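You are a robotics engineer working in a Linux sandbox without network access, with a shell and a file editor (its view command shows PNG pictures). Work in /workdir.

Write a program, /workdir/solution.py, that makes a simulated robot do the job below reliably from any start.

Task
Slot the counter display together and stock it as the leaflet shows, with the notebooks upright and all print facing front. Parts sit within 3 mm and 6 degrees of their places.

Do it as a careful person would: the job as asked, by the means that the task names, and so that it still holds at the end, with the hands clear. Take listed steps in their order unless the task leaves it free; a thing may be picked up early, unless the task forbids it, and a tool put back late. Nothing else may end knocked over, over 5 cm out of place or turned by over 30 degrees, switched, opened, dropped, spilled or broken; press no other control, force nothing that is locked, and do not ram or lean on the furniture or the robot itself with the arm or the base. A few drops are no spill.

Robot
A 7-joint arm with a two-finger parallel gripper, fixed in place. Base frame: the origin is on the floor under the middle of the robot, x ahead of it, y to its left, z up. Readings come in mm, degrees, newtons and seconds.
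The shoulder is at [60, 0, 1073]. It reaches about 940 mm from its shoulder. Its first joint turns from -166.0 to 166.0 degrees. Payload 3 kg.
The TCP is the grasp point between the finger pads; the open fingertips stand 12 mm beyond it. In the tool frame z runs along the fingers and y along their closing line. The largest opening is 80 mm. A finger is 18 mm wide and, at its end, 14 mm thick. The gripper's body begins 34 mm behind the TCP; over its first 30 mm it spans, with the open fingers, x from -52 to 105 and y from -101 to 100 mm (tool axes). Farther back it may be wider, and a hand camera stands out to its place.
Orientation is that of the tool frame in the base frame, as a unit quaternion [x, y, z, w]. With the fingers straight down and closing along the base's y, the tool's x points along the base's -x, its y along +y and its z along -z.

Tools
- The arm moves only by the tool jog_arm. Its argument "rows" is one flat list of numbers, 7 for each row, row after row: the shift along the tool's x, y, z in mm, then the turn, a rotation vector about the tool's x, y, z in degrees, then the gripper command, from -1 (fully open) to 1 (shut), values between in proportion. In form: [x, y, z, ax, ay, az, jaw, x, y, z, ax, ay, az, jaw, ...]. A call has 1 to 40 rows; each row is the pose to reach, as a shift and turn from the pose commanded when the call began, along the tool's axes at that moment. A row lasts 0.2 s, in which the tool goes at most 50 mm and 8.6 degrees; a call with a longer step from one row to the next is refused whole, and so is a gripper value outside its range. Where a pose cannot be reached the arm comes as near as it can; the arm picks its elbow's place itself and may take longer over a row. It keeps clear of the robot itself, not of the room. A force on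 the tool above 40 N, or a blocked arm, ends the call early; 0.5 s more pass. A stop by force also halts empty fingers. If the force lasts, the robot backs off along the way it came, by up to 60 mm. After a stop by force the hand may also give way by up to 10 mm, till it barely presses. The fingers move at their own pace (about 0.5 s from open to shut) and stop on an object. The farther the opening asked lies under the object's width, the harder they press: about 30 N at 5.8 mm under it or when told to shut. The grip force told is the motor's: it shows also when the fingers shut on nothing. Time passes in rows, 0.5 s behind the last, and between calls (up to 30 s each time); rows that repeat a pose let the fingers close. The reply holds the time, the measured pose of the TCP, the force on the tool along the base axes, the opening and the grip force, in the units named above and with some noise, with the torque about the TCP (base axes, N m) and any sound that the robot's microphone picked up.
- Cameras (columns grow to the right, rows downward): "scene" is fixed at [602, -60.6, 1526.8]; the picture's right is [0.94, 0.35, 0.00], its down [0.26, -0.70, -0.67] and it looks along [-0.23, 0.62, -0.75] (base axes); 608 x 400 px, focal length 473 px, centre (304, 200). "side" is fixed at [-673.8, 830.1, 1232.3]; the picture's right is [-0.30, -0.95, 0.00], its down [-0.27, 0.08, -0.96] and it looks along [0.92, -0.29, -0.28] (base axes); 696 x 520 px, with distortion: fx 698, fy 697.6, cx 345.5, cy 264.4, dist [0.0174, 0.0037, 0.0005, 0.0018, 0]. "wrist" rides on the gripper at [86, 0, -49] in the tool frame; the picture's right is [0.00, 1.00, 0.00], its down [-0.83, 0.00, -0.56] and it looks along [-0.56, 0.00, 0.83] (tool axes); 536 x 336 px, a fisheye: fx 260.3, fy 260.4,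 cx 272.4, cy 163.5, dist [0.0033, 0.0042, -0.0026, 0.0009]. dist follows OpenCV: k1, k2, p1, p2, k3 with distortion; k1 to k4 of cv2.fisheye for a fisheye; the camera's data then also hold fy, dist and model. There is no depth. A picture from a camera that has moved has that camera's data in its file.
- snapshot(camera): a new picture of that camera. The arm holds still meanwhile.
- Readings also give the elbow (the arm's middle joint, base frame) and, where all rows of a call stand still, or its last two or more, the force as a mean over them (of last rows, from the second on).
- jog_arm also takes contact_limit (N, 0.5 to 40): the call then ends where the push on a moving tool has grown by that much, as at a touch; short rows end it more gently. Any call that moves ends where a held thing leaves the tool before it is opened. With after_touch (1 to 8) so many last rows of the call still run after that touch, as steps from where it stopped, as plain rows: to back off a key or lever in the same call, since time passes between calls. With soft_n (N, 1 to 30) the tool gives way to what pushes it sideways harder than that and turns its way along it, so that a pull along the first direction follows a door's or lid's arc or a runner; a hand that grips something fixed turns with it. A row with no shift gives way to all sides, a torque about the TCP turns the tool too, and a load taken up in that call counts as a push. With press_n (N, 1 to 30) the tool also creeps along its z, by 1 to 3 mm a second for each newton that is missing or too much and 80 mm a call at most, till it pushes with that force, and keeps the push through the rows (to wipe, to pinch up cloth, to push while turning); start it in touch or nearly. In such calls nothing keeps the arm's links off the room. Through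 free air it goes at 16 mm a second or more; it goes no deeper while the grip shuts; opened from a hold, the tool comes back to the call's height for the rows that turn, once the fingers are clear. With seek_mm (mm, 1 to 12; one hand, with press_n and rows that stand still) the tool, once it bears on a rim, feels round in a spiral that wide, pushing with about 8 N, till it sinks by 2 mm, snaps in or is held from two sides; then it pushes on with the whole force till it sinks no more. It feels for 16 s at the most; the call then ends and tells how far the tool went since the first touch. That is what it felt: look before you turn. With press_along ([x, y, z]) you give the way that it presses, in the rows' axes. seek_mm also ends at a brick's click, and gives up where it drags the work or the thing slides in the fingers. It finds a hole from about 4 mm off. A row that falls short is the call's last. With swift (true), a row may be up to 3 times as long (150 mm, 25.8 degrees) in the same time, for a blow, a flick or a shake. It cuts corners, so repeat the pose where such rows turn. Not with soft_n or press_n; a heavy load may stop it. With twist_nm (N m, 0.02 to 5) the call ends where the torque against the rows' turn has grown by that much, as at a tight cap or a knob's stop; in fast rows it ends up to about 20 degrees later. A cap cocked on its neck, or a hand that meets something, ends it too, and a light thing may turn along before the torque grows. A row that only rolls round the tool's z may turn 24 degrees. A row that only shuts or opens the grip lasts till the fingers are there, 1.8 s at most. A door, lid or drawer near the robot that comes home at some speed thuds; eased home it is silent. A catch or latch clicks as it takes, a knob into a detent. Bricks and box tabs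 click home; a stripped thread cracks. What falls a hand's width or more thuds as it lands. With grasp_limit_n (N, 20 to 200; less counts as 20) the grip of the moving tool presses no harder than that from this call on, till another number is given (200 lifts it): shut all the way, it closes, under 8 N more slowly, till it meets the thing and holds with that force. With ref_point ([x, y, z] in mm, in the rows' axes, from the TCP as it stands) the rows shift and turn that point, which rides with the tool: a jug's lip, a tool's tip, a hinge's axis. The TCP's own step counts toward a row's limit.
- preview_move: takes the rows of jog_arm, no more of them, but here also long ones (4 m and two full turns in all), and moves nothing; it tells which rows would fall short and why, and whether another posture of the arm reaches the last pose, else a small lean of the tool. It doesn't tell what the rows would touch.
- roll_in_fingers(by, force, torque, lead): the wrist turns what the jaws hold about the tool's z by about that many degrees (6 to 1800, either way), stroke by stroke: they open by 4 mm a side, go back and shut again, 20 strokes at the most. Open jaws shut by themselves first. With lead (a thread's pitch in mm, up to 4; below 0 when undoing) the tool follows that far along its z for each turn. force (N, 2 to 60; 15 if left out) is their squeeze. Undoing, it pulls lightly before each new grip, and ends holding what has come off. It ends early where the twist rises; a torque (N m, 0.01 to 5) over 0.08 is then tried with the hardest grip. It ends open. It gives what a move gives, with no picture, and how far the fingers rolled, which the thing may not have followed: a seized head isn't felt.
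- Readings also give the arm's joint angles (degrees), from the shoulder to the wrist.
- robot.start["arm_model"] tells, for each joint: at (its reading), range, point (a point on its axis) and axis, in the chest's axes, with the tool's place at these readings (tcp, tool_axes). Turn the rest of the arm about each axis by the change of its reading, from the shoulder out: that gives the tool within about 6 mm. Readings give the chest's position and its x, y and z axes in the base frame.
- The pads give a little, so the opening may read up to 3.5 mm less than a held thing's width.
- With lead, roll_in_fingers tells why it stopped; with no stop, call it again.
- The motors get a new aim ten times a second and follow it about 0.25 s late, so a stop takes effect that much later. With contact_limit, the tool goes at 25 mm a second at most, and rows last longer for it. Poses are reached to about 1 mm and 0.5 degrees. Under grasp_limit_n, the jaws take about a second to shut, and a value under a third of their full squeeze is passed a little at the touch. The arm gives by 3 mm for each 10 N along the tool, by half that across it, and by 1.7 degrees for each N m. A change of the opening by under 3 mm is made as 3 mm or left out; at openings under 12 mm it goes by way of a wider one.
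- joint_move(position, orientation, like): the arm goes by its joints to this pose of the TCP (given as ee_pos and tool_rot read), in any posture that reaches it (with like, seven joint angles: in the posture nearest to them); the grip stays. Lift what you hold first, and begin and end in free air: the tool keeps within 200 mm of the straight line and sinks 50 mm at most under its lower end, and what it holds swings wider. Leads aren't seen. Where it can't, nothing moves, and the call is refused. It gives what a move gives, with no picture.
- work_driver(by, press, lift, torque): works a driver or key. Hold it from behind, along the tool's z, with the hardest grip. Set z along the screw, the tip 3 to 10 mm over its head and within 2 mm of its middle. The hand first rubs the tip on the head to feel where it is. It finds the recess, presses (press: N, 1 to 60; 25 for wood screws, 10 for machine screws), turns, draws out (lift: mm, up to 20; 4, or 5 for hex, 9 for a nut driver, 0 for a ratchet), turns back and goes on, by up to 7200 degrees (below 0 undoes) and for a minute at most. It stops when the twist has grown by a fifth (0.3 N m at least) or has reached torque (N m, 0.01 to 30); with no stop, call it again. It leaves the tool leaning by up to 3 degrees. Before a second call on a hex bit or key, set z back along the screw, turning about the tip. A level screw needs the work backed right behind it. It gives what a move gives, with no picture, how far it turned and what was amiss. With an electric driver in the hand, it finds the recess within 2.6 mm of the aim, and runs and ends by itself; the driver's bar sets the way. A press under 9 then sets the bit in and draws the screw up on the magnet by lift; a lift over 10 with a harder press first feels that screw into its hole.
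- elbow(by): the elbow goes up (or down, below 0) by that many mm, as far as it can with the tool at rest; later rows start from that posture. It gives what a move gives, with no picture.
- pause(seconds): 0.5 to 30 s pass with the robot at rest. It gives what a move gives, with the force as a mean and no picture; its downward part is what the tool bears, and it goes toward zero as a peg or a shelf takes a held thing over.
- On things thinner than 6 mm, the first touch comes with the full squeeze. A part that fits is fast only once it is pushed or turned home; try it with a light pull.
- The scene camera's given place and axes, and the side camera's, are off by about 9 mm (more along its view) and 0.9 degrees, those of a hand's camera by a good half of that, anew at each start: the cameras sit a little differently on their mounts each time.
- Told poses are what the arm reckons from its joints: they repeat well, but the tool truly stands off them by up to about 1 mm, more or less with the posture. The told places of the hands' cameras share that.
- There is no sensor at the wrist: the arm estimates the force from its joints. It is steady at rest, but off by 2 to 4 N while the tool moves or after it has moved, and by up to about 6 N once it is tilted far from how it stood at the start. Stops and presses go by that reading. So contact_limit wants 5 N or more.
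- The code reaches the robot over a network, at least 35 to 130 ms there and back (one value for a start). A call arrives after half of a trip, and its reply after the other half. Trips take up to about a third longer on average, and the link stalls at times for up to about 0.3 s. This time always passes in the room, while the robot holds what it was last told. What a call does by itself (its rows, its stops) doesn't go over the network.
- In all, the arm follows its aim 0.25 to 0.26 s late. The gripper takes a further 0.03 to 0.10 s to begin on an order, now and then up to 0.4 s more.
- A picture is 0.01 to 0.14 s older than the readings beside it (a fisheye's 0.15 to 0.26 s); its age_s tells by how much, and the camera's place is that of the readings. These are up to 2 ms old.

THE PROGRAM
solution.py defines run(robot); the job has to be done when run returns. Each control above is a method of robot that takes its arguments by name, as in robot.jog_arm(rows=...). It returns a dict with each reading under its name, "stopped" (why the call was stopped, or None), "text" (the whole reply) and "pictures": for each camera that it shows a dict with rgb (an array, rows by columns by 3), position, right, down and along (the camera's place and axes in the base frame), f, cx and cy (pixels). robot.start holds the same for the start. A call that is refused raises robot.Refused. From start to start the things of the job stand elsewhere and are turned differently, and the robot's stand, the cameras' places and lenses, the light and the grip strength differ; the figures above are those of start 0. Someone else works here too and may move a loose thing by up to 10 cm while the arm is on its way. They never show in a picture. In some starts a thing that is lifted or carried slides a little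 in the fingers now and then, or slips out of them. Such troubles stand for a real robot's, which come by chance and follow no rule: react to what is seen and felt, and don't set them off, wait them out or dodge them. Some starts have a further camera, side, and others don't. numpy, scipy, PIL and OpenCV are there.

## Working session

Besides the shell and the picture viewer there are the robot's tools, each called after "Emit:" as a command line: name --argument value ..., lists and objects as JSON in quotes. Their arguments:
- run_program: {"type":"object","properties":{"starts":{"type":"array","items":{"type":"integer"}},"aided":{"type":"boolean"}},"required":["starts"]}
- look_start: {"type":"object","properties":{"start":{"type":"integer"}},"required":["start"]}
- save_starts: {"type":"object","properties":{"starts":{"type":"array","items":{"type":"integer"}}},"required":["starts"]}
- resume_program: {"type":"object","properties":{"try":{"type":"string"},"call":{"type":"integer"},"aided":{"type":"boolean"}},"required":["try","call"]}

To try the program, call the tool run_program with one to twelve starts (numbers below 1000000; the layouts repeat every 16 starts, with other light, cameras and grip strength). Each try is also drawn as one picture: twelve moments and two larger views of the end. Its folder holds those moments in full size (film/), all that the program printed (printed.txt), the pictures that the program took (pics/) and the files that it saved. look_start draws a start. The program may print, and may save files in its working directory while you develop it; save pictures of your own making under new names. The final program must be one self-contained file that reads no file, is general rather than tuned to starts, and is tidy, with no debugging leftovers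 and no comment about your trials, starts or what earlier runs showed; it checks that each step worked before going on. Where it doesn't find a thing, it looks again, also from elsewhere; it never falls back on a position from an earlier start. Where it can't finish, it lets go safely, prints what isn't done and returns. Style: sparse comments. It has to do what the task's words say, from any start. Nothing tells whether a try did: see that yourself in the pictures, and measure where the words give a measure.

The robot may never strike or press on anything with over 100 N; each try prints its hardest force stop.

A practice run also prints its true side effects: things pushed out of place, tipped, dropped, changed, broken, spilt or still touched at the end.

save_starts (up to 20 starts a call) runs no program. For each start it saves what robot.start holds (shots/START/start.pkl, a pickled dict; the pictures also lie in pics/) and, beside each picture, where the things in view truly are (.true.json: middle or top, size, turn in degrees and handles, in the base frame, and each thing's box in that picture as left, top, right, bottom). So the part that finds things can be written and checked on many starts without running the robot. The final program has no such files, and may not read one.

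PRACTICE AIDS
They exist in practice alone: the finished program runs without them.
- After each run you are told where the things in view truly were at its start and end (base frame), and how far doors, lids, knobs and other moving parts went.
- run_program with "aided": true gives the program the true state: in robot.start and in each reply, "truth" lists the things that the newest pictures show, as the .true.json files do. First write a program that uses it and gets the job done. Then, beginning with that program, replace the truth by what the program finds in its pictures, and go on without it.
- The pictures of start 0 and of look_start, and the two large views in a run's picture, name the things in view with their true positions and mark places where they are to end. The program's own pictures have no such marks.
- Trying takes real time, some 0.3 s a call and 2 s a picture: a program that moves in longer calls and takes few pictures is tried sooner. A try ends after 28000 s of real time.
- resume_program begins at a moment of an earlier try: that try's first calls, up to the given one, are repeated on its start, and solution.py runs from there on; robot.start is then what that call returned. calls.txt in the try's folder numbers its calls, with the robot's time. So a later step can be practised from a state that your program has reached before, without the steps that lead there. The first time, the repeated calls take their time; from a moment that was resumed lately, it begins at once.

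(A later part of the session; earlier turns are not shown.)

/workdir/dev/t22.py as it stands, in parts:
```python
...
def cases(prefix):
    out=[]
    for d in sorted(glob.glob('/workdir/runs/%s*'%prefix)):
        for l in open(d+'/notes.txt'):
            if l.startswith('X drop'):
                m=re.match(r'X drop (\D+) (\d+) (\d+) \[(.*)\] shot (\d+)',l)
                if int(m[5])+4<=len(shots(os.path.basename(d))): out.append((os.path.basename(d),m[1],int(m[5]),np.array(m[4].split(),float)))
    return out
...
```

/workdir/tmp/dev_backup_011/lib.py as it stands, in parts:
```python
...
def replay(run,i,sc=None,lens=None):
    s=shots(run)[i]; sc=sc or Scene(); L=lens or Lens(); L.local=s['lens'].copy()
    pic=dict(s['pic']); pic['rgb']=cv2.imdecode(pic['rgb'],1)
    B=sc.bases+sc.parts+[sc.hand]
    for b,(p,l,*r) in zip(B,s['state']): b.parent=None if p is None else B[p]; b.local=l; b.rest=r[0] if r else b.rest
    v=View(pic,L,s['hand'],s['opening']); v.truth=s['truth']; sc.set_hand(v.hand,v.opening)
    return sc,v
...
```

```bash
cd /workdir/dev; cat p5_job.py
```

```text
# ---------------------------------------------------------------- the job

CLEAR = TABLE + 285
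FLAT = (5, 5, 0, 0, 0, 3)
UNSURE = (2, 1.5, 3, 2, 1.5, 1)
IN_PLANE = np.array([1, 0, 1, 0, 1, 0])


HALF_TURN = standing(0, 0, 0, 180)
LEAN = 12.0


class Step:
    """Where a part goes and how it may be held.

    Shifted by beside, its foot would land on something entry mm above the seat. mouth tells how it gets
    in: "slot" is a plain one, "stepped" has one wall higher than the other, others are chamfered.
    """

    def __init__(self, part, base, seat, entry, beside, grasps, mouth=None, turnable=False):
        self.part, self.base, self.seat, self.entry, self.beside = part, base, seat, entry, beside
        self.grasps, self.mouth, self.hover = grasps, mouth, (*beside, entry + SLACK + 12)
        self.turns = [np.eye(4)] + [HALF_TURN] * turnable

    def leaning(self, side, shift, share=1.0):
        """The part's pose in the base when it leans, with the foot's lower edge shifted from the mouth."""
        toe = np.array([0, side * self.part.corners[:, 1].max(), 0])
        return self.seat @ pose(toe + shift + (0, 0, self.entry), (-side * share * LEAN, 0, 0)) @ pose(-toe)


def grasp(x, z, side, y=0.0, tilt=0.0):
    """The hand's pose in a part's frame, with the camera towards side * x."""
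    return pointing_down((x, y, z), 90 + 90 * side, tilt)


def grasps_at(*places):
    return [grasp(x, z, side) for x, z in places for side in (1, -1)]


def leaflet_steps(scene):
    plinth, steps = scene.plinth, []
    for side, s in zip(scene.sides, (-1, 1)):
        steps.append(Step(side, plinth, standing(s * SLOT_X, SLOT_Y, 8, 90), 14, (0, -5.5 * s), grasps_at((8, 88), (14, 100)), "slot"))
    for board, y, entry, beside, z in zip(scene.boards, (-PITCH, 0, PITCH), (58.6, 84, 104), (-3, -3, 6), (42.5, 68.5, 88)):
        steps.append(Step(board, plinth, standing(0, SLOT_Y + y, PLINTH_TOP), entry, (6, beside),
                          [grasp(30 * s, z, s) for s in (1, -1)], "stepped" if beside < 0 else None, turnable=True))
    steps[-1].grasps = [grasp(end * x, 87, side * end, tilt=side * tilt)
                        for x, tilt in ((30, 0), (40, 16), (30, 24), (62, 0)) for side in (1, -1) for end in (1, -1)]
    steps.append(Step(scene.divider, plinth, standing(0, SLOT_Y, 42, 90), 80, (7, 7), grasps_at((12, 96))))
    books = {book.name.split()[0]: book for book in scene.notebooks}
    for colour, x, row in (("green", 45, 0), ("red", -45, 0), ("blue", -45, 1), ("black", 45, 1)):
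        seat = standing(x, SLOT_Y + PITCH * (row - 0.5), (PLINTH_TOP, 52)[row])
        steps.append(Step(books[colour], plinth, seat, (82, 74)[row], (np.sign(x) * 10, 3 * row), grasps_at((2, (100, 111)[row]), (2, 111))))
    steps.append(Step(scene.header, plinth, standing(0, HOLE_Y, 8), 14, (0, 10),
                      [grasp(x, 216, s, -POST_Y) for x in (0, 45, -45) for s in (1, -1)]))
    return steps


class Job:
    def __init__(self, robot):
        self.robot, self.arm, self.scene = robot, Arm(robot), Scene()
        self.steps = leaflet_steps(self.scene)
        self.homes = {part: (part.parent, part.rest) for part in self.scene.parts}
        self.homes[self.scene.boards[2]] = self.homes[self.scene.boards[0]]
        self.dragged, self.done = {}, []

    # ------------------------------------------------------------ looking

    def overview(self, azimuth, r=520):
        self.rise()
        self.arm.sweep(crossing(self.arm.pose, pointing_down(polar(azimuth, r, max(TABLE + 390, self.height())), azimuth, -10)))
        return self.arm.look()

    def look_round(self, centre):
        """Pictures of a place on the table from all sides."""
        arm, views = self.arm, []
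        self.rise()
        for turn, back, z in ((-85, 40, 310), (0, 0, 400), (85, 40, 310), (175, -20, 310)):
            yaw = bearing(centre) + turn
            arm.sweep(crossing(arm.pose, pointing_down(carry(standing(*centre[:2], TABLE, yaw), (-back, 0, z)), yaw, -8)))
            views.append(arm.look())
        return views

    def survey(self):
        scene, fixed = self.scene, self.robot.start["pictures"]["scene"]
        eye, along = np.array(fixed["position"]), np.array(fixed["along"])
        middle = bearing(eye + along * (TABLE - eye[2]) / along[2])
        self.arm.grip(80)
        views = [self.overview(middle + turn) for turn in (30, 0, -30)]
        further = [(middle + turn, r) for turn, r in ((-60, 520), (60, 520), (15, 620), (-15, 420), (95, 520), (-95, 520))]
        for base in scene.bases:
            while not find(scene, views[-4:], base, calibrated=base is not scene.plinth):
                if further:
                    azimuth, r = further.pop(0)
                    views.append(self.overview(np.clip(azimuth, -150, 150), r))
                elif base is scene.leaflet:
                    break
                else:
                    raise Trouble(f"the {base.name} was not found")
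            if base is scene.plinth:
                self.calibrate()
            note("found", base.name, twist(base.local)[[0, 1, 5]] if base.local is not None else None)  #D

    def calibrate(self):
        """Finds how the camera sits on the hand from pictures of the plinth and the fingers taken all round."""
        scene, arm, plinth = self.scene, self.arm, self.scene.plinth
        for _ in range(3):
            shots = self.look_round(plinth.world[:3, 3])
            error = np.mean([twist(inverse(v.read @ arm.mount) @ v.told) for v in shots], 0)
            arm.mount = arm.mount @ pose(error[:3], error[3:])
            for view in shots:
                view.hand = view.told @ inverse(arm.mount)
            freedom = {plinth: FLAT, arm.lens: MOUNT}
            refine(scene, shots, freedom, (8, 6, 4, 3, 2, 1))
            sets = refine(scene, shots, freedom, (5, 4, 3, 2, 1, 0.7), also=[scene.hand])
            note("lens", twist(arm.lens.local), [(e.support(plinth), e.support(scene.hand)) for e in sets])  #D
            if min(edges.support(plinth) for edges in sets) > 0.62:
                return
            arm.lens.local = np.eye(4)
            find(scene, shots[-1:], plinth, calibrated=False)
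        raise Trouble("the plinth was lost from sight")

    def track(self, view, base, span=10, enough=0.58):
        """Updates the poses of a standing thing and its parts from a view; gives the edges if it was seen there."""
        group = self.scene.group(base)
        before = [body.local for body in group]
        fits = [(enough, None, before)]
        for reach in (0, span):
            if reach:
                search(self.scene, view, base, (reach, reach, 0, 0, 0, reach / 2))
            edges, = refine(self.scene, [view], {body: FLAT if body is base else body.play for body in group}, (3, 2, 1, 0.7))
            note("track", base.name, twist(inverse(before[0]) @ base.local)[[0, 1, 5]], edges.support(), len(edges.uv), [edges.support(b) for b in edges.bodies])  #D
            fits.append((edges.support(), edges, [body.local for body in group]))
            for body, local in zip(group, before):
                body.local = local
            if fits[-1][0] > 0.72:
                break
        _, edges, best = max(fits, key=lambda fit: fit[0])
        for body, local in zip(group, best):
            body.local = local
        return edges

    def look_closely(self, base):
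        if not self.track(self.arm.look(), base, 5, 0.48):
            raise Trouble(f"the {base.name} is not where it was")

    def locate(self, base):
        """Checks from above where a thing stands, and looks for it if it has been moved."""
        view = self.arm.look()
        if self.track(view, base):
            return
        note("trouble", "moved?", base.name)  #D
        if find(self.scene, [view], base):
            return
        centre = base.world[:3, 3]
        for turn, r in ((0, -90), (10, -150), (-10, -30)):
            if find(self.scene, [self.overview(bearing(centre) + turn, min(radius(centre) + r, 660))], base):
                return
        raise Trouble(f"the {base.name} was not found")

    # ------------------------------------------------------------ ways

    def cloud(self, without=None):
        things = [b for b in self.scene.known() if b is not without and not b.within(self.scene.hand)]
        points = np.vstack([carry(b.world, b.skin) for b in things] + [np.zeros((0, 3))])
        return points[points[:, 2] > TABLE + 15]

    def load(self):
        held = self.arm.held
        return held and (held, held.local)

    def height(self, load=None):
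        """The hand's height for travelling above everything."""
        load = load or self.load()
        if not load:
            return CLEAR + 50
        hang = carry(load[1], load[0].corners)[:, 2].max()
        return max(CLEAR + 50, hang + (TABLE + 205 if load[0] is self.scene.header else CLEAR))

    def rise(self):
        here = self.arm.pose
        if here[2, 3] < self.height() - 15:
            way, gap = way_out(here, self.height(), self.cloud(), self.load())
            self.arm.move(*(way[1:] or [pulled_in(shifted(here, z=self.height() - here[2, 3]))]), step=30)

    def travel(self, goal):
        """Goes to where the hand can come down to goal from. A part is carried no higher than it must be."""
        here, cloud, load, top = self.arm.pose, self.cloud(), self.load(), self.height()
        lowest = max(here[2, 3], goal[2, 3]) if load and self.scene.leaflet.local is not None else top
        for height in [*np.arange(lowest, top, 30), top]:
            up, down = (way_out(end, height, cloud, load)[0] for end in (here, goal))
            across = crossing(up[-1], down[-1])
            if way_clearance(up[-1:] + across, cloud, load, 7) > 7:
                break
        note("travel", height - TABLE, len(up), len(down))  #D
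        self.arm.move(*up[1:], step=30)
        self.arm.sweep(across)

    def approach(self, base, goal):
        """Travels to base, checks where it stands and comes down to goal, given in its frame."""
        for _ in range(3):
            planned = base.world @ goal
            self.travel(planned)
            self.locate(base)
            if np.linalg.norm((base.world @ goal - planned)[:3, 3]) < 12 and np.linalg.norm((self.arm.pose - planned)[:2, 3]) < 200:
                break
        way, gap = way_out(base.world @ goal, self.arm.pose[2, 3], self.cloud(), self.load())
        note("way", len(way), gap)  #D
        if gap < -1:
            raise Trouble(f"no clear way to the {base.name}")
        self.arm.move(*way[::-1], step=25)

    def lift_for(self, part):
        """How far a part must be raised to be free of its holder."""
        return SLACK + (42 if part is self.scene.header else 25)

    def opening_for(self, part):
        return 18 if part in self.scene.notebooks else 13

    def above(self, part, hold):
        """The hand's pose, in the part's frame, with the fingertips just clear of its top."""
        return shifted(hold, z=part.corners[:, 2].max() - hold[2, 3] + 19)

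    def reach_clearance(self, part, hold):
        cloud, clear = self.cloud(part), part.world @ self.above(part, hold)
        gap = way_clearance([part.world @ hold, clear], cloud)
        return min(gap, way_out(clear, self.height(), cloud)[1]) if gap > 0 else gap

    def pick_clearance(self, part, hold):
        cloud, hand, load = self.cloud(part), part.world @ hold, (part, inverse(hold))
        lifted = shifted(hand, z=self.lift_for(part))
        gap = min(way_clearance([hand, lifted], cloud), self.reach_clearance(part, hold))
        return min(gap, way_out(lifted, self.height(load), cloud, load)[1]) if gap > 0 else gap

    def lean_side(self, step, hold):
        """The side that a part can best lean to as it enters its slot, and the room there."""
        cloud = self.cloud(step.part)
        sides = [np.sign(step.beside[1])] if step.base is self.scene.plinth else [1, -1]  # the riser is close on the inside
        return max((way_clearance([step.base.world @ step.leaning(side, (0, 0, -2)) @ hold], cloud), side) for side in sides)[::-1]

    def place_clearance(self, step, hold):
        cloud, load = self.cloud(step.part), (step.part, inverse(hold))
        hand, hover = step.base.world @ step.seat @ hold, step.base.world @ step.seat @ pose(step.hover) @ hold
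        gap = way_clearance([hand, shifted(hand, z=step.entry), hover], cloud)
        if step.mouth == "slot":
            gap = min(gap, self.lean_side(step, hold)[1])
        return min(gap, way_out(hover, self.height(load), cloud, load)[1]) if gap > 0 else gap

    def choose(self, step):
        """The room at both ends with the first grasp that has enough, or else with the roomiest; and that grasp."""
        best = (-99, -99, None)
        for rank, hold in enumerate(step.grasps):
            gap = self.pick_clearance(step.part, hold)
            if min(gap, 7) - 0.4 * rank > best[0] and gap > 0:
                gap = min(gap, max(self.place_clearance(step, turn @ hold) for turn in step.turns))
                best = max(best, (min(gap, 7) - 0.4 * rank, gap, hold), key=lambda option: option[0])
            if best[0] > 7 - 0.4 * (rank + 1):
                break
        note("choose", step.part.name, best[1], rank)  #D
        return best[1:]

    def choose_pull(self, step):
        """The room for drawing a board along its groove from under the header's sign, the grasp and the new pose."""
        board, best = step.part, (-99, None, None)
        start = board.local
        for end in (1, -1):
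            goal = pose((end * 85 - start[0, 3], 0, 0)) @ start
            for (x, tilt), side in itertools.product(((85, 32), (87, 36), (88, 40)), (1, -1)):
                hold = grasp(end * x, 86, side * end, tilt=side * tilt)
                gap = self.reach_clearance(board, hold)
                board.local = goal
                if gap > max(best[0], 0):
                    ahead = carry(inverse(board.world), self.cloud(board)) * (end, 1, 1)
                    gap = min(gap, self.reach_clearance(board, hold), box_distance(ahead, (40, -2, 0), (104, 2, 100)) - 4)
                if gap > max(best[0], 0):
                    best = max(best, (min(gap, self.choose(step)[0]), hold, goal), key=lambda option: option[0])
                board.local = start
                if best[0] > 3:
                    return best
        return best

    # ------------------------------------------------------------ handling

    def take(self, part, hold):
        arm, base = self.arm, part.parent
        arm.grip(self.opening_for(part) + 6 * (base is not self.scene.plinth))
        self.approach(base, part.local @ self.above(part, hold))
        self.look_closely(base)
        note("part", offset(part))  #D
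        arm.move(part.world @ self.above(part, hold), step=10)
        if not arm.feel(part.world @ hold, force=7, step=3):
            raise Trouble(f"the fingers met something at the {part.name}")
        arm.grip(0)
        if not 2 < arm.opening < 10:
            arm.grip(self.opening_for(part))
            raise Trouble(f"the {part.name} was missed")
        note("taken", twist(inverse(part.world) @ arm.pose @ inverse(hold)), arm.reading["grasp_force"], arm.reading["joint angles"])  #D
        taken = twist(inverse(hold) @ inverse(part.world) @ arm.pose) * IN_PLANE
        part.put(self.scene.hand, inverse(hold @ pose(taken[:3], taken[3:])))
        arm.held = part

    def aim(self, frame, foot):
        """The hand's pose that brings the held part's foot to a point in frame; a slight tilt is left as it is."""
        part, here = self.arm.held, self.arm.pose
        goal = frame @ inverse(part.local)
        if np.linalg.norm(twist(inverse(goal) @ here)[3:]) < 0.55:
            goal[:3, :3] = here[:3, :3]
        return shifted(goal, *(carry(frame, foot) - carry(goal, part.local[:3, 3])))

    def foot(self, frame):
        return carry(inverse(frame) @ self.arm.pose, self.arm.held.local[:3, 3])

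    def has_slid(self, step, frame):
        """Lowers the part beside the mouth: if it touches early, it hangs lower in the fingers than it did."""
        part = self.arm.held
        if self.arm.sound(self.aim(frame, (*step.beside, step.entry + 4))):
            return False
        slide = self.foot(frame)[2] - step.entry - 0.5
        note("slide", slide, self.arm.opening)  #D
        part.put(part.parent, part.local @ pose((0, 0, -slide)))
        self.arm.move(shifted(self.arm.pose, z=4), step=4)
        return True

    def toe_in(self, step, frame):
        """Sets the foot's edge into a plain slot with the part leaning, slides it to the wall and rights it."""
        arm, hold, half = self.arm, inverse(self.arm.held.local), step.part.corners[:, 1].max()
        side = self.lean_side(step, hold)[0]
        for x, y in ((0, 0), (1.2, 0), (-1.2, 0), (0, 1), (0, -1), (2.4, 0.5), (-2.4, -0.5)):
            first, *rest = (step.base.world @ step.leaning(side, (x, y + side * across, z), share) @ hold for across, z, share in (
                (-half, 4, 1), (-half, -2, 1), (2, -3, 1), (2, -5, 0), (0, -7, 0)))
            arm.move(first, step=8)
            arm.feel(*rest[:2], force=10, step=1)
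            arm.feel(*rest[2:], force=8, step=2.5)
            note("toe", (x, y), self.foot(frame), arm.reading["wrist_force"])  #D
            if self.foot(frame)[2] < step.entry - 4.5:
                return True
            arm.move(shifted(arm.pose, z=7), step=4)
        return False

    def enter(self, step, frame):
        """Brings the part from beside the mouth into it; tells whether that worked."""
        if step.mouth == "slot":
            return self.toe_in(step, frame)
        if step.mouth == "stepped":
            x, z = step.beside[0], step.entry
            self.arm.feel(*[self.aim(frame, foot) for foot in ((x, 1.3, z + 4), (x, 1.3, z - 3), (x, 0.3, z - 8), (x, 0.3, z - 24))], force=9)
            note("stepped", self.foot(frame), self.arm.reading["wrist_force"])  #D
            self.arm.feel(self.aim(frame, (0, 0, self.foot(frame)[2])))
        else:
            self.arm.move(self.aim(frame, (0, 0, step.entry + 4)), step=4)
        return True

    def push_home(self, step, frame):
        """Lowers the held part onto its seat, feeling round where it sticks; tells whether it got there."""
        arm, far = self.arm, 9 if step.part is self.scene.header else 4
        along = [(s * k, 0) for k in range(1, far + 1) for s in (1, -1)]
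        across = [(0, 1), (0, -1), (1, 1), (-1, -1), (1, -1), (-1, 1), (0, 2), (0, -2)]
        stride = (2.5, 1.8) if step.part is self.scene.header else (1.3, 0.9)
        centre = aside = self.foot(frame)[:2] * (step.mouth == "slot")
        left, lowest = [], np.inf
        while True:
            arm.feel(*[self.aim(frame, (*aside, z)) for z in (self.foot(frame)[2], -4)])
            foot = self.foot(frame)
            note("insert", aside, foot, twist(inverse(frame) @ arm.pose @ step.part.local)[3:], arm.reading["wrist_force"])  #D
            if foot[2] < (35 if step.base is self.scene.plinth and step.part in self.scene.notebooks else 4):
                return True
            if foot[2] < lowest - 4:
                centre, lowest = foot[:2] if foot[2] < step.entry - 6 else aside, foot[2]
                left = along[:6] + across[:2] + along[6:] + across[2:] if foot[2] < 26 else across[:2] + along[:2] + across[2:] + along[2:]
            if not left:
                return False
            aside = centre + np.multiply(left.pop(0), stride)
            arm.move(shifted(arm.pose, z=5), step=4)

    def place(self, step):
        arm, part, base = self.arm, step.part, step.base
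        turn = max(step.turns, key=lambda turn: self.place_clearance(step, turn @ inverse(part.local)))
        part.put(part.parent, part.local @ turn)
        self.approach(base, step.seat @ pose(step.hover) @ inverse(part.local))
        self.look_closely(base)
        frame = base.world @ step.seat
        note("hover", twist(inverse(frame) @ part.world))  #D
        arm.move(self.aim(frame, step.hover), step=6)
        if self.has_slid(step, frame) and base is self.scene.plinth and part not in self.scene.notebooks + [self.scene.header]:
            trouble = f"the {part.name} has slid in the fingers"
        elif self.enter(step, frame) and self.push_home(step, frame):
            return self.release(base, step.seat)
        else:
            trouble = f"the {part.name} does not go in"
        arm.move(shifted(arm.pose, z=step.hover[2] - self.foot(frame)[2]), step=5)
        raise Trouble(trouble)

    def release(self, base, seat):
        arm, part = self.arm, self.arm.held
        hold, arm.held = inverse(part.local), None
        arm.grip(self.opening_for(part))
        part.put(base, seat)
        arm.move(shifted(arm.pose, z=max(self.above(part, hold)[2, 3] - hold[2, 3], 15) + 6), step=8)

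    def look_at(self, part):
        """Takes a picture of a standing part's face from nearby."""
        arm, cloud, here = self.arm, self.cloud(), self.arm.pose
        front = -part.world[:3, 1]
        ways = [[here, shifted(here, z=up), shifted(here, *(side * 55 * front + (0, 0, up)))]
                for up in (25, 60, 100) for side in (1, -1)]
        way = next((w for w in ways if way_clearance(w, cloud, enough=8) > 8), None)
        if way:
            arm.move(*way[1:], step=25)
        else:
            self.rise()
        return arm.look()

    def is_seated(self, step):
        part = step.part
        view = self.look_at(part)
        if not self.track(view, step.base, 8, 0.48):
            return False
        search(self.scene, view, part, (2, 0, 6, 4, 0, 0))
        edges, = refine(self.scene, [view], {part: UNSURE}, (2, 1, 0.7))
        off = offset(part)
        note("seated", off, edges.support())  #D
        return edges.support() > 0.45 and max(*np.abs(off[:2]), off[2]) < 4 and np.linalg.norm(off[3:]) < 6

    def handle(self, base, goal):
        """The hold, on the plinth's riser or a holder's rails, with most room for sliding it to goal; and that room."""
        if base is self.scene.plinth:
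            holds = [grasp(x * side, 42, side, -4.5) for x in (-20, 20) for side in (1, -1)]
        else:
            holds = [grasp(x, 23, side, y) for y in (-90, -35) for x in (0, -70, 70) for side in (1, -1)]
        start, gaps = base.local, np.full(len(holds), 10.0)
        for base.local in (goal, start):
            cloud = self.cloud()
            for k, hold in enumerate(holds):
                hand = base.world @ hold
                gaps[k] = min(gaps[k], way_clearance([hand, shifted(hand, z=40)], cloud, enough=0))
                if gaps[k] > 0:
                    gaps[k] = min(gaps[k], way_out(shifted(hand, z=40), self.height(), cloud)[1])
        return holds[gaps.argmax()], gaps.max()

    def drag(self, base, goal):
        """Slides the plinth or a holder over the table."""
        arm, width = self.arm, 10 if base is self.scene.plinth else 21
        hold, gap = self.handle(base, goal)
        note("drag", base.name, (goal - base.local)[:2, 3], twist(hold), gap)  #D
        if gap < 1:
            raise Trouble(f"there is no room to move the {base.name}")
        arm.grip(width + 15)
        self.approach(base, shifted(hold, z=40))
        self.look_closely(base)
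        arm.move(base.world @ shifted(hold, z=26), step=10)
        try:
            if not arm.feel(base.world @ hold, force=7, step=3):
                raise Trouble(f"the fingers met something at the {base.name}")
            arm.grip(0)
            if not -4 < arm.opening - width < 2:
                raise Trouble(f"the {base.name} was missed")
            self.dragged.setdefault(base, base.local)
            hold = inverse(base.world) @ arm.pose
            arrived = arm.feel(goal @ hold, force=20, step=4)
            moved = arm.pose @ inverse(hold)
            base.local = standing(*moved[:2, 3], TABLE, heading(moved))
            note("drag", arrived, arm.reading["wrist_force"], arm.opening)  #D
        finally:
            arm.grip(width + 15)
            arm.move(shifted(arm.pose, z=40), step=10)

    def may_slide(self, base, goal):
        others = np.vstack([carry(b.world, b.skin) for b in self.scene.known() if not (b.within(base) or b is self.scene.hand)])
        others = others[others[:, 2] < TABLE + 140] * (1, 1, 0)
        size = base.corners.max(0) * (1, 1, 0) + (0, 0, 50)
        gaps = [box_distance(carry(inverse(base.local + (goal - base.local) * share), others) * (1, 1, 0), -size, size)
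                for share in (0, 0.3, 0.6, 1)]
        return min(gaps[1:]) > min(gaps[0], 6)

    def helpful_move(self, plan, step):
        """The shortest slide of a holder or the plinth after which plan finds room for the step."""
        moves = list(itertools.product([step.part.parent], range(25, 146, 20), (0, 25, -25, 50, -50)))
        moves += itertools.product(self.scene.bases[:3], (25, 45, 70, 95, 120), range(0, 360, 30))
        for base, distance, turn in sorted(moves, key=lambda move: move[1] + 30 * (abs(wrap(move[2])) > 50)):
            start, a = base.local, np.radians(bearing(base.local[:3, 3]) + turn)
            short, goal = (shifted(start, -d * np.cos(a), -d * np.sin(a)) for d in (distance - 5, distance))
            free = self.may_slide(base, goal)
            for base.local in (short, goal):
                free = free and plan(step)[0] > 1.5 and (base is not self.scene.plinth or self.leaves_room())
            base.local = start
            if free and self.handle(base, goal)[1] > 2:
                return base, goal

    def make_room(self, plan, step):
        """Gives what plan finds for the step, first sliding something out of the way or nearer if need be."""
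        gap, *found = plan(step)
        move = gap < 1.5 and self.helpful_move(plan, step)
        if move:
            self.drag(*move)
            gap, *found = plan(step)
        if gap < 0:
            raise Trouble(f"there is no room to move the {step.part.name}")
        return found

    def leaves_room(self):
        """Whether the arm reaches all places in the display."""
        return all(any(in_reach(step.base.world @ step.seat @ pose((0, 0, z)) @ turn @ hold) for hold in step.grasps for turn in step.turns)
                   for step in self.steps if step.part not in self.done for z in (0, step.hover[2]))

    def transfer(self, step):
        self.take(step.part, *self.make_room(self.choose, step))
        self.arm.move(shifted(self.arm.pose, z=self.lift_for(step.part)), step=8)
        self.place(step)

    def draw_out(self, step):
        """Pulls the board under the header's sign along its groove, holding it aslant by an end."""
        board, holder = step.part, step.part.parent
        hold, goal = self.make_room(self.choose_pull, step)
        start = board.local
        self.take(board, hold)
        self.arm.feel(pose(holder.world[:3, :3] @ (goal - start)[:3, 3]) @ self.arm.pose, force=12, step=4)
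        self.release(holder, standing(self.foot(holder.world)[0], start[1, 3], 8))

    def retry(self, action, *arguments):
        for tries_left in range(5, -1, -1):
            try:
                return action(*arguments)
            except Trouble as trouble:
                note("trouble", str(trouble))  #D
                if not tries_left:
                    raise

    def homeward(self, part):
        holder, rest = self.homes[part]
        if part is self.scene.header:
            return Step(part, holder, rest, 32, (0, 10), [])
        return Step(part, holder, rest, 16, (0, -4.4 - part.corners[:, 1].max()), [], "slot")

    def install(self, step):
        scene, part = self.scene, step.part
        note("=====", part.name, self.arm.reading["t"])  #D
        if part.local is None:
            self.look_round(self.arm.pose[:3, 3])
            raise Stop  #D
        if self.arm.held:
            self.place(self.homeward(part))
        if part is scene.boards[2] and part.local[1, 3] > 0 and abs(part.local[0, 3]) < 70:
            self.draw_out(step)
        self.transfer(step)
        if not self.is_seated(step):
            note("trouble", "not seated")  #D
        self.done.append(part)

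    def put_holders_back(self):
        for holder, where in self.dragged.items():
            if holder is not self.scene.plinth and np.linalg.norm((holder.local - where)[:3, 3]) > 30:
                self.retry(self.drag, holder, where)

    def run(self):
        try:
            self.survey()
            for step in self.steps:
                self.retry(self.install, step)
            self.put_holders_back()
        except Stop:  #D
            return  #D
        except Trouble as trouble:
            print("Stopped:", trouble)
        self.rise()
        missing = [step.part.name for step in self.steps if step.part not in self.done]
        if missing:
            print("Not done:", ", ".join(missing))


def run(robot):
    Job(robot).run()
```

```bash
cd /workdir/dev; cat lib.py ed.py t22.py x2.txt hooks.txt build.py summ.py show.py; ls /workdir/runs | tail -40
```

```text
import pickle,os,sys,time
D=os.path.dirname(os.path.abspath(__file__))
for f in sorted(os.listdir(D)):
    if f[0]=='p' and f[1].isdigit() and f.endswith('.py'): exec(compile(open(D+'/'+f).read(),f,'exec'))
np.set_printoptions(precision=2,suppress=True,linewidth=200)
def load(d): return pickle.load(open('/workdir/runs/'+d+'/log.pkl','rb'))
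def things(l):
    T=l['truth']; return T['things'] if isinstance(T,dict) else T
def hand_of(l):
    m=np.eye(4); m[:3,:3]=Rotation.from_quat(l['q']).as_matrix(); m[:3,3]=l['p']; return m
def set_truth(sc,T):
    for t in T:
        c=t['centre']; P=standing(c[0],c[1],TABLE,t['yaw'])
        if t['name']=='display plinth': sc.plinth.local=P
        if t['name']=='divider': sc.book_holder.local=P@standing(0,35,0)
        if t['name']=='medium cross board': sc.board_holder.local=P@standing(0,35,0)
def draw(view,e,sc=3,crop=None,found=True):
    im=cv2.resize(view.image.astype(np.uint8)[...,::-1],None,fx=sc,fy=sc,interpolation=cv2.INTER_CUBIC)
    if e is not None:
        f,s=e.match(1.0); sh=e.shifts()
        for uv,n,a,b,c in zip(e.uv,e.normal,f,s,sh):
            p=(uv+n*c+.5)*sc-.5
            col=(0,255,0) if b>.25 and abs(a-c)<.9 else (0,0,255)
            cv2.circle(im,(int(p[0]*16),int(p[1]*16)),16,col,-1,cv2.LINE_AA,4)
    im=im[::-1,::-1]
    if crop: im=im[crop[1]*sc:crop[3]*sc,crop[0]*sc:crop[2]*sc]
    return np.ascontiguousarray(im)
def montage(ims,cols,name='/workdir/tmp/a.png'):
    h=max(i.shape[0] for i in ims); w=max(i.shape[1] for i in ims)
    ims=[np.pad(i,((0,h-i.shape[0]),(0,w-i.shape[1]),(0,0))) for i in ims]
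    while len(ims)%cols: ims.append(ims[0]*0)
    cv2.imwrite(name,np.vstack([np.hstack(ims[i:i+cols]) for i in range(0,len(ims),cols)]))
def unproject(v,uv):
    q=(uv-v.centre)/v.focal; r=np.linalg.norm(q,axis=1)+1e-9; a=r.copy()
    for _ in range(4): a=r/np.polyval(list(v.dist[::-1])+[1],a**2)
    return np.c_[q/r[:,None]*np.sin(a)[:,None],np.cos(a)]@v.camera[:3,:3].T
RUNS=[d for d in sorted(os.listdir('/workdir/runs')) if d[:3] in('006','007') and os.path.exists('/workdir/runs/'+d+'/log.pkl')]
DEBUG=True
def fmt(a):
    if isinstance(a,str) or a is None: return str(a)
    if isinstance(a,(float,np.floating)): return '%.2f'%a
    if isinstance(a,(list,tuple,np.ndarray)): return '['+' '.join(fmt(x) for x in a)+']'
    return str(a)
def note(*a):
    if DEBUG: print(*map(fmt,a))
_S={}
def shots(run):
    import glob
    if run not in _S: _S[run]=pickle.load(open(glob.glob('/workdir/runs/'+run+'*/shots.pkl')[0] if '_' not in run else '/workdir/runs/'+run+'/shots.pkl','rb'))
    return _S[run]
def replay(run,i,sc=None,lens=None):
    s=shots(run)[i]; sc=sc or Scene(); L=lens or Lens(); L.local=s['lens'].copy()
    pic=dict(s['pic']); pic['rgb']=cv2.imdecode(pic['rgb'],1)
    B=sc.bases+sc.parts+[sc.hand]
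    for b,(p,l,*r) in zip(B,s['state']): b.parent=None if p is None else B[p]; b.local=l; b.rest=r[0] if r else b.rest
    v=View(pic,L,s['hand'],s['opening']); v.truth=s['truth']; sc.set_hand(v.hand,v.opening)
    return sc,v
def true_off(sc,v,b):
    T=v.truth['things'] if isinstance(v.truth,dict) else v.truth
    name={"plinth":"display plinth","header":"header sign"}.get(b.name,"display notebook" if "notebook" in b.name else b.name)
    mine=[t for t in T if t['name']==name]
    if not mine: return np.full(3,np.nan)
    mid=(b.corners.min(0)+b.corners.max(0))/2
    if 'notebook' in b.name: mid[0]=0
    c=carry(b.world,mid); t=min(mine,key=lambda t:np.linalg.norm(t['centre']-c))
    return t['centre']-c
class J0(Job):
    def __init__(s,sc): s.scene=sc
def sub(f,a,b,n=1):
    s=open(f).read(); assert s.count(a)>=1,(f,a); assert n!=1 or s.count(a)==1,(f,a,s.count(a)); open(f,'w').write(s.replace(a,b))
def swap(f,start,end,new):
    s=open(f).read(); a=s.index(start); b=s.index(end,a) if end else len(s); open(f,'w').write(s[:a]+new+s[b:])
from lib import *
import lib,glob,re; lib.DEBUG=False
def cases(prefix):
    out=[]
    for d in sorted(glob.glob('/workdir/runs/%s*'%prefix)):
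        for l in open(d+'/notes.txt'):
            if l.startswith('X drop'):
                m=re.match(r'X drop (\D+) (\d+) (\d+) \[(.*)\] shot (\d+)',l)
                if int(m[5])+4<=len(shots(os.path.basename(d))): out.append((os.path.basename(d),m[1],int(m[5]),np.array(m[4].split(),float)))
    return out
if __name__=='__main__':
    ims=[]
    for k,(run,name,i,p) in enumerate(cases('016')):
        sc,v=replay(run,i+1); im=draw(v,None,1)[40:336,110:426].copy()
        cv2.putText(im,'%d %s'%(k,name[:8]),(3,16),0,.55,(0,255,255),2); ims.append(im)
    montage(ims,6)
def x_run(self):
    self.survey()
    arm, sc = self.arm, self.scene
    rng = np.random.default_rng(int(abs(sc.plinth.local[0, 3]) * 100))
    by = {s.part: s for s in self.steps}
    order = [sc.sides[rng.integers(2)], sc.boards[0], sc.boards[1], sc.notebooks[rng.integers(2)], sc.header if rng.random() < 0.5 else sc.divider, sc.notebooks[2 + rng.integers(2)]]
    for part in order:
        step = by[part]
        note("=====", part.name, arm.reading["t"])
        try:
            gaps = [self.pick_clearance(part, h) for h in step.grasps]
            if max(gaps) < 0: continue
            hold = step.grasps[int(np.argmax(np.minimum(gaps, 5)))]
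            self.take(part, hold)
            arm.move(shifted(arm.pose, z=self.lift_for(part)), step=8)
            goal = step.base.world @ step.seat @ pose(step.hover) @ hold
            here, cloud, load, top = arm.pose, self.cloud(), self.load(), self.height()
            for height in [*np.arange(max(here[2, 3], goal[2, 3]), top, 30), top]:
                up, down = (way_out(end, height, cloud, load)[0] for end in (here, goal))
                across = crossing(up[-1], down[-1])
                if way_clearance(up[-1:] + across, cloud, load, 7) > 7: break
            arm.move(*up[1:], step=30)
            k = rng.integers(0, len(across))
            arm.follow(across[:k])
            arm.held = None
            part.put(None, None)
            arm.jaw = 0.6
            arm.follow(across[k:k + 1])
            note("X drop", part.name, k, len(across), arm.pose[:3, 3], "shot", len(SHOTS))
            self.look_round(arm.pose[:3, 3])
        except Trouble as t:
            note("trouble", str(t))
            arm.held = None
            arm.grip(30)
            self.rise()
            if part.parent is sc.hand: part.put(None, None)


Job.run = x_run


# ================================================================ dev hooks
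import pickle, time


def fmt(a):
    if isinstance(a, str) or a is None: return str(a)
    if isinstance(a, (float, np.floating)): return '%.2f' % a
    if isinstance(a, (list, tuple, np.ndarray)): return '[' + ' '.join(fmt(x) for x in a) + ']'
    return str(a)


class Stop(Exception): pass


NOTES, SHOTS, STATE = [], [], {}
LOUD = ("=====", "trouble", "slide", "end", "stop!")


def note(*a):
    line = ' '.join(map(fmt, a))
    NOTES.append(line)
    if a[0] in LOUD and a[0] != "=====": print(STATE.get('part', ''), line)
    if a[0] == "=====": STATE['part'] = a[1]


TRUE_NAMES = {"plinth": "display plinth", "header": "header sign"}


def truth_check(job, truth):
    T = truth['things'] if isinstance(truth, dict) else truth
    out = []
    for b in job.scene.known():
        name = TRUE_NAMES.get(b.name, "display notebook" if "notebook" in b.name else b.name)
        mine = [t for t in T if t['name'] == name]
        if not mine or b.name == "leaflet" or b.parent is job.scene.hand and job.scene.hand.local is None: continue
        mid = (b.corners.min(0) + b.corners.max(0)) / 2
        if "notebook" in b.name: mid[0] = 0
        c = carry(b.world, mid)
        t = min(mine, key=lambda t: np.linalg.norm(t['centre'] - c))
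        d = (t['centre'] - c) @ b.world[:3, :3]
        if len(mine) < (4 if "notebook" in name else 2 if "side" in name else 1) and np.linalg.norm(d) > 40: continue
        key = id(b)
        if np.linalg.norm(d - STATE.get(key, 0)) > 2.5:
            STATE[key] = d
            out.append('%s off %s tilt %s' % (b.name, fmt(d.round(1)), t.get('tilt')))
    if out: note("TRUTH", len(SHOTS) - 1, '; '.join(out))


class Spy:
    def __init__(self, robot):
        self._r, self.start, self.Refused, self.n = robot, robot.start, robot.Refused, 0

    def __getattr__(self, name):
        f = getattr(self._r, name)

        def call(**k):
            r = f(**k)
            self.n += 1
            self.last = r
            if 'heard' in r['text']: note("heard", self.n, [l for l in r['text'].split('\n') if 'heard' in l])
            return r
        return call


_look, _run = Arm.look, run


def look(self):
    view = _look(self)
    job, r = STATE['job'], self.robot.last
    job.scene.set_hand(view.hand, view.opening)
    bodies = job.scene.bases + job.scene.parts + [job.scene.hand]
    pic = dict(r['pictures']['wrist'])
    pic['rgb'] = cv2.imencode('.png', pic['rgb'])[1]
    SHOTS.append(dict(pic=pic, hand=view.hand, opening=view.opening, lens=self.lens.local, truth=r.get('truth'), call=self.robot.n,
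                      state=[(bodies.index(b.parent) if b.parent else None, b.local, b.rest) for b in bodies], reading={k: v for k, v in self.reading.items() if k not in ('pictures', 'truth', 'text')}))
    note("look", len(SHOTS) - 1, "call", self.robot.n, "t", self.reading['t'], view.hand[:3, 3])
    if r.get('truth') and STATE.get('part'): truth_check(job, r['truth'])
    return view


Arm.look = look


def run(robot):
    job = STATE['job'] = Job(Spy(robot))
    t = time.time()
    try:
        job.run()
    finally:
        note("end", job.robot.n, "calls", len(SHOTS), "pictures", job.arm.reading['t'], "s; real", time.time() - t, "cpu", time.process_time())
        open('notes.txt', 'w').write('\n'.join(NOTES) + '\n')
        pickle.dump(SHOTS, open('shots.pkl', 'wb'))
import sys,os,re
D=os.path.dirname(os.path.abspath(__file__))
s=''.join(open(D+'/'+f).read() for f in sorted(os.listdir(D)) if re.match(r'p\d_.*\.py$',f))
if sys.argv[1:]==['final']:
    s=''.join(l for l in s.splitlines(True) if not l.rstrip().endswith('#D'))
else:
    s+=open(D+'/hooks.txt').read()
    for f in sys.argv[1:]: s+='\n'+open(D+'/'+f).read()
compile(s,'solution.py','exec')
open('/workdir/solution.py','w').write(s); print(len(s.splitlines()),'lines')
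# summ.py RUNPREFIX : per part, the probes that it took
import sys,re,glob
for d in sorted(glob.glob('/workdir/runs/%s*'%sys.argv[1])):
    o=d.split('_start')[1].ljust(5)
    for l in open(d+'/notes.txt'):
        b=[[float(x) for x in s.split()] for s in re.findall(r'\[([-0-9. ]*)\]',l)]
        w=l.split()[0]
        if w=='=====': o+=' |'+l.split()[1][:3]
        if w=='toe': o+=' t%.0f'%b[1][2]
        if w=='stepped': o+=' s%.0f'%b[0][2]
        if w=='insert': o+=' %.0f'%b[1][2]
        if w=='slide': o+=' SLID'+l.split()[1]
        if w=='trouble': o+=' !'+l[8:50].strip()+'!'
        if w=='drag' and 'holder' in l or w=='drag' and 'plinth' in l: o+=' D'
        if w=='end': o+='  T'+l.split()[5]
    print(o)
# show.py RUN i[,i..] [raw] : pictures with the model's edges
from lib import *
import lib; lib.DEBUG=False
run=sys.argv[1]; ims=[]; ii=[int(i) for i in sys.argv[2].split(',')]; k=3 if len(ii)==1 else 2 if len(ii)<5 else 1
for i in ii:
    sc,v=replay(run,i)
    if 'fit' in sys.argv:
        b=min([b for b in sc.bases[:3] if b.local is not None],key=lambda b:np.linalg.norm(b.world[:2,3]-v.hand[:2,3])); refine(sc,[v],{b:FLAT})
    e=None if 'raw' in sys.argv else Edges(sc,v,[b for b in sc.known() if b is not sc.hand],3)
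    im=draw(v,e,k); cv2.putText(im,str(i),(5,20),0,.7,(0,255,255),2); ims.append(im)
montage(ims,1 if len(ii)==1 else 2 if len(ii)<5 else 3)
011_start23
011_start24
011_start27
011_start28
011_start30
011_start41
012_start19
012_start20
012_start22
013_start18
013_start20
013_start22
014_start10
014_start1005
014_start16
014_start18
014_start24
014_start28
014_start30
014_start35
014_start38
014_start41
015_start10
015_start1005
015_start16
015_start18
015_start23
015_start24
015_start27
015_start28
015_start30
015_start35
015_start38
015_start41
016_start1
016_start14
016_start15
016_start4
016_start5
016_start9
```

```bash
cd /workdir/dev; python t22.py; python - <<'E'
from lib import *
import lib; lib.DEBUG=False
from t22 import cases
for k,(run,name,i,p) in enumerate(cases('016')):
    sc,v=replay(run,i+1)
    T=v.truth['things'] if isinstance(v.truth,dict) else v.truth
    tn={"header":"header sign"}.get(name,"display notebook" if "notebook" in name else name)
    m=[t for t in T if t['name']==tn]
    m.sort(key=lambda t:np.linalg.norm(np.array(t['centre'][:2])-p[:2]))
    print(k,run,name,p,[(t['centre'],t.get('tilt'),t['yaw']) for t in m[:1]])
print(T[0])
E
```

```text
0 016_start1 side board [404.01 296.17 892.62] [([484.0, 245.0, 764.0], 73, -107.0)]
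1 016_start1 low cross board [203.02 545.75 995.51] [([160.0, 578.0, 762.0], 60, -56.0)]
2 016_start1 medium cross board [190.78 584.45 985.97] [([188.0, 650.0, 781.0], 32, -56.0)]
3 016_start1 green notebook [553.19 323.93 986.07] [([507.0, 370.0, 778.0], 61, 43.0)]
4 016_start1 header [ 365.22  549.99 1126.16] [([518.0, 409.0, 796.0], 108, 34.0)]
5 016_start1 black notebook [ 520.42  394.21 1019.9 ] [([509.0, 358.0, 775.0], 64, 45.0)]
6 016_start14 side board [308.33 360.59 921.68] [([414.0, 264.0, 782.0], 90, -138.0)]
7 016_start14 low cross board [247.61 492.74 935.  ] [([257.0, 530.0, 742.0], 90, -124.0)]
8 016_start14 medium cross board [207.87 617.94 956.41] [([182.0, 661.0, 801.0], 0, -58.0)]
9 016_start14 green notebook [295.47 417.49 985.83] [([505.0, 381.0, 811.0], 0, -34.0)]
10 016_start14 header [ 313.77  577.36 1066.64] [([-109.0, 307.0, 29.0], 88, -102.0)]
11 016_start14 red notebook [ 347.45  496.9  1016.43] [([353.0, 497.0, 826.0], 0, -137.0)]
12 016_start15 side board [ 418.1   327.55 1011.06] [([424.0, 315.0, 823.0], 0, -55.0)]
13 016_start15 low cross board [170.83 657.59 934.71] [([118.0, 674.0, 766.0], 90, -63.0)]
14 016_start15 medium cross board [185.91 697.31 955.87] [([149.0, 736.0, 768.0], 86, -48.0)]
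15 016_start15 blue notebook [ 536.67  360.24 1049.24] [([512.0, 315.0, 814.0], 34, -57.0)]
16 016_start15 black notebook [ 414.23  482.93 1049.36] [([433.0, 481.0, 803.0], 0, -95.0)]
17 016_start4 side board [490.75 425.39 921.16] [([442.0, 475.0, 771.0], 105, 127.0)]
18 016_start4 low cross board [ 288.48  531.63 1075.23] [([349.0, 643.0, 742.0], 90, -140.0)]
19 016_start4 medium cross board [ 150.26  671.01 1093.54] [([97.0, 665.0, 766.0], 90, -51.0)]
20 016_start4 blue notebook [ 446.29  522.75 1049.36] [([473.0, 507.0, 803.0], 0, -117.0)]
21 016_start4 header [ 339.17  485.28 1066.41] [([249.0, 548.0, 788.0], 97, -108.0)]
22 016_start4 black notebook [ 504.61  467.29 1018.89] [([532.0, 439.0, 803.0], 0, -83.0)]
23 016_start5 side board [448.51 308.78 982.02] [([462.0, 292.0, 799.0], 0, -41.0)]
24 016_start5 low cross board [166.28 599.53 935.19] [([186.0, 611.0, 788.0], 0, 13.0)]
25 016_start5 medium cross board [272.39 606.28 956.57] [([271.0, 641.0, 770.0], 90, 37.0)]
26 016_start5 blue notebook [ 528.41  421.5  1048.44] [([542.0, 518.0, 764.0], 104, 171.0)]
27 016_start5 red notebook [476.39 489.24 986.79] [([543.0, 519.0, 764.0], 103, 171.0)]
28 016_start9 side board [309.45 332.   921.56] [([397.0, 211.0, 774.0], 90, 29.0)]
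29 016_start9 low cross board [ 245.71  450.14 1075.57] [([249.0, 496.0, 764.0], 0, -121.0)]
30 016_start9 medium cross board [ 254.12  460.25 1094.03] [([323.0, 525.0, 746.0], 95, -145.0)]
31 016_start9 blue notebook [ 463.06  375.05 1018.92] [([485.0, 358.0, 804.0], 0, -121.0)]
{'name': 'display plinth', 'centre': [332.0, 398.0, 766.0], 'size': [224.0, 110.0, 52.0], 'yaw': -148.0, 'tilt': 0, 'foot_top_z': [740.0, 792.0]}
```

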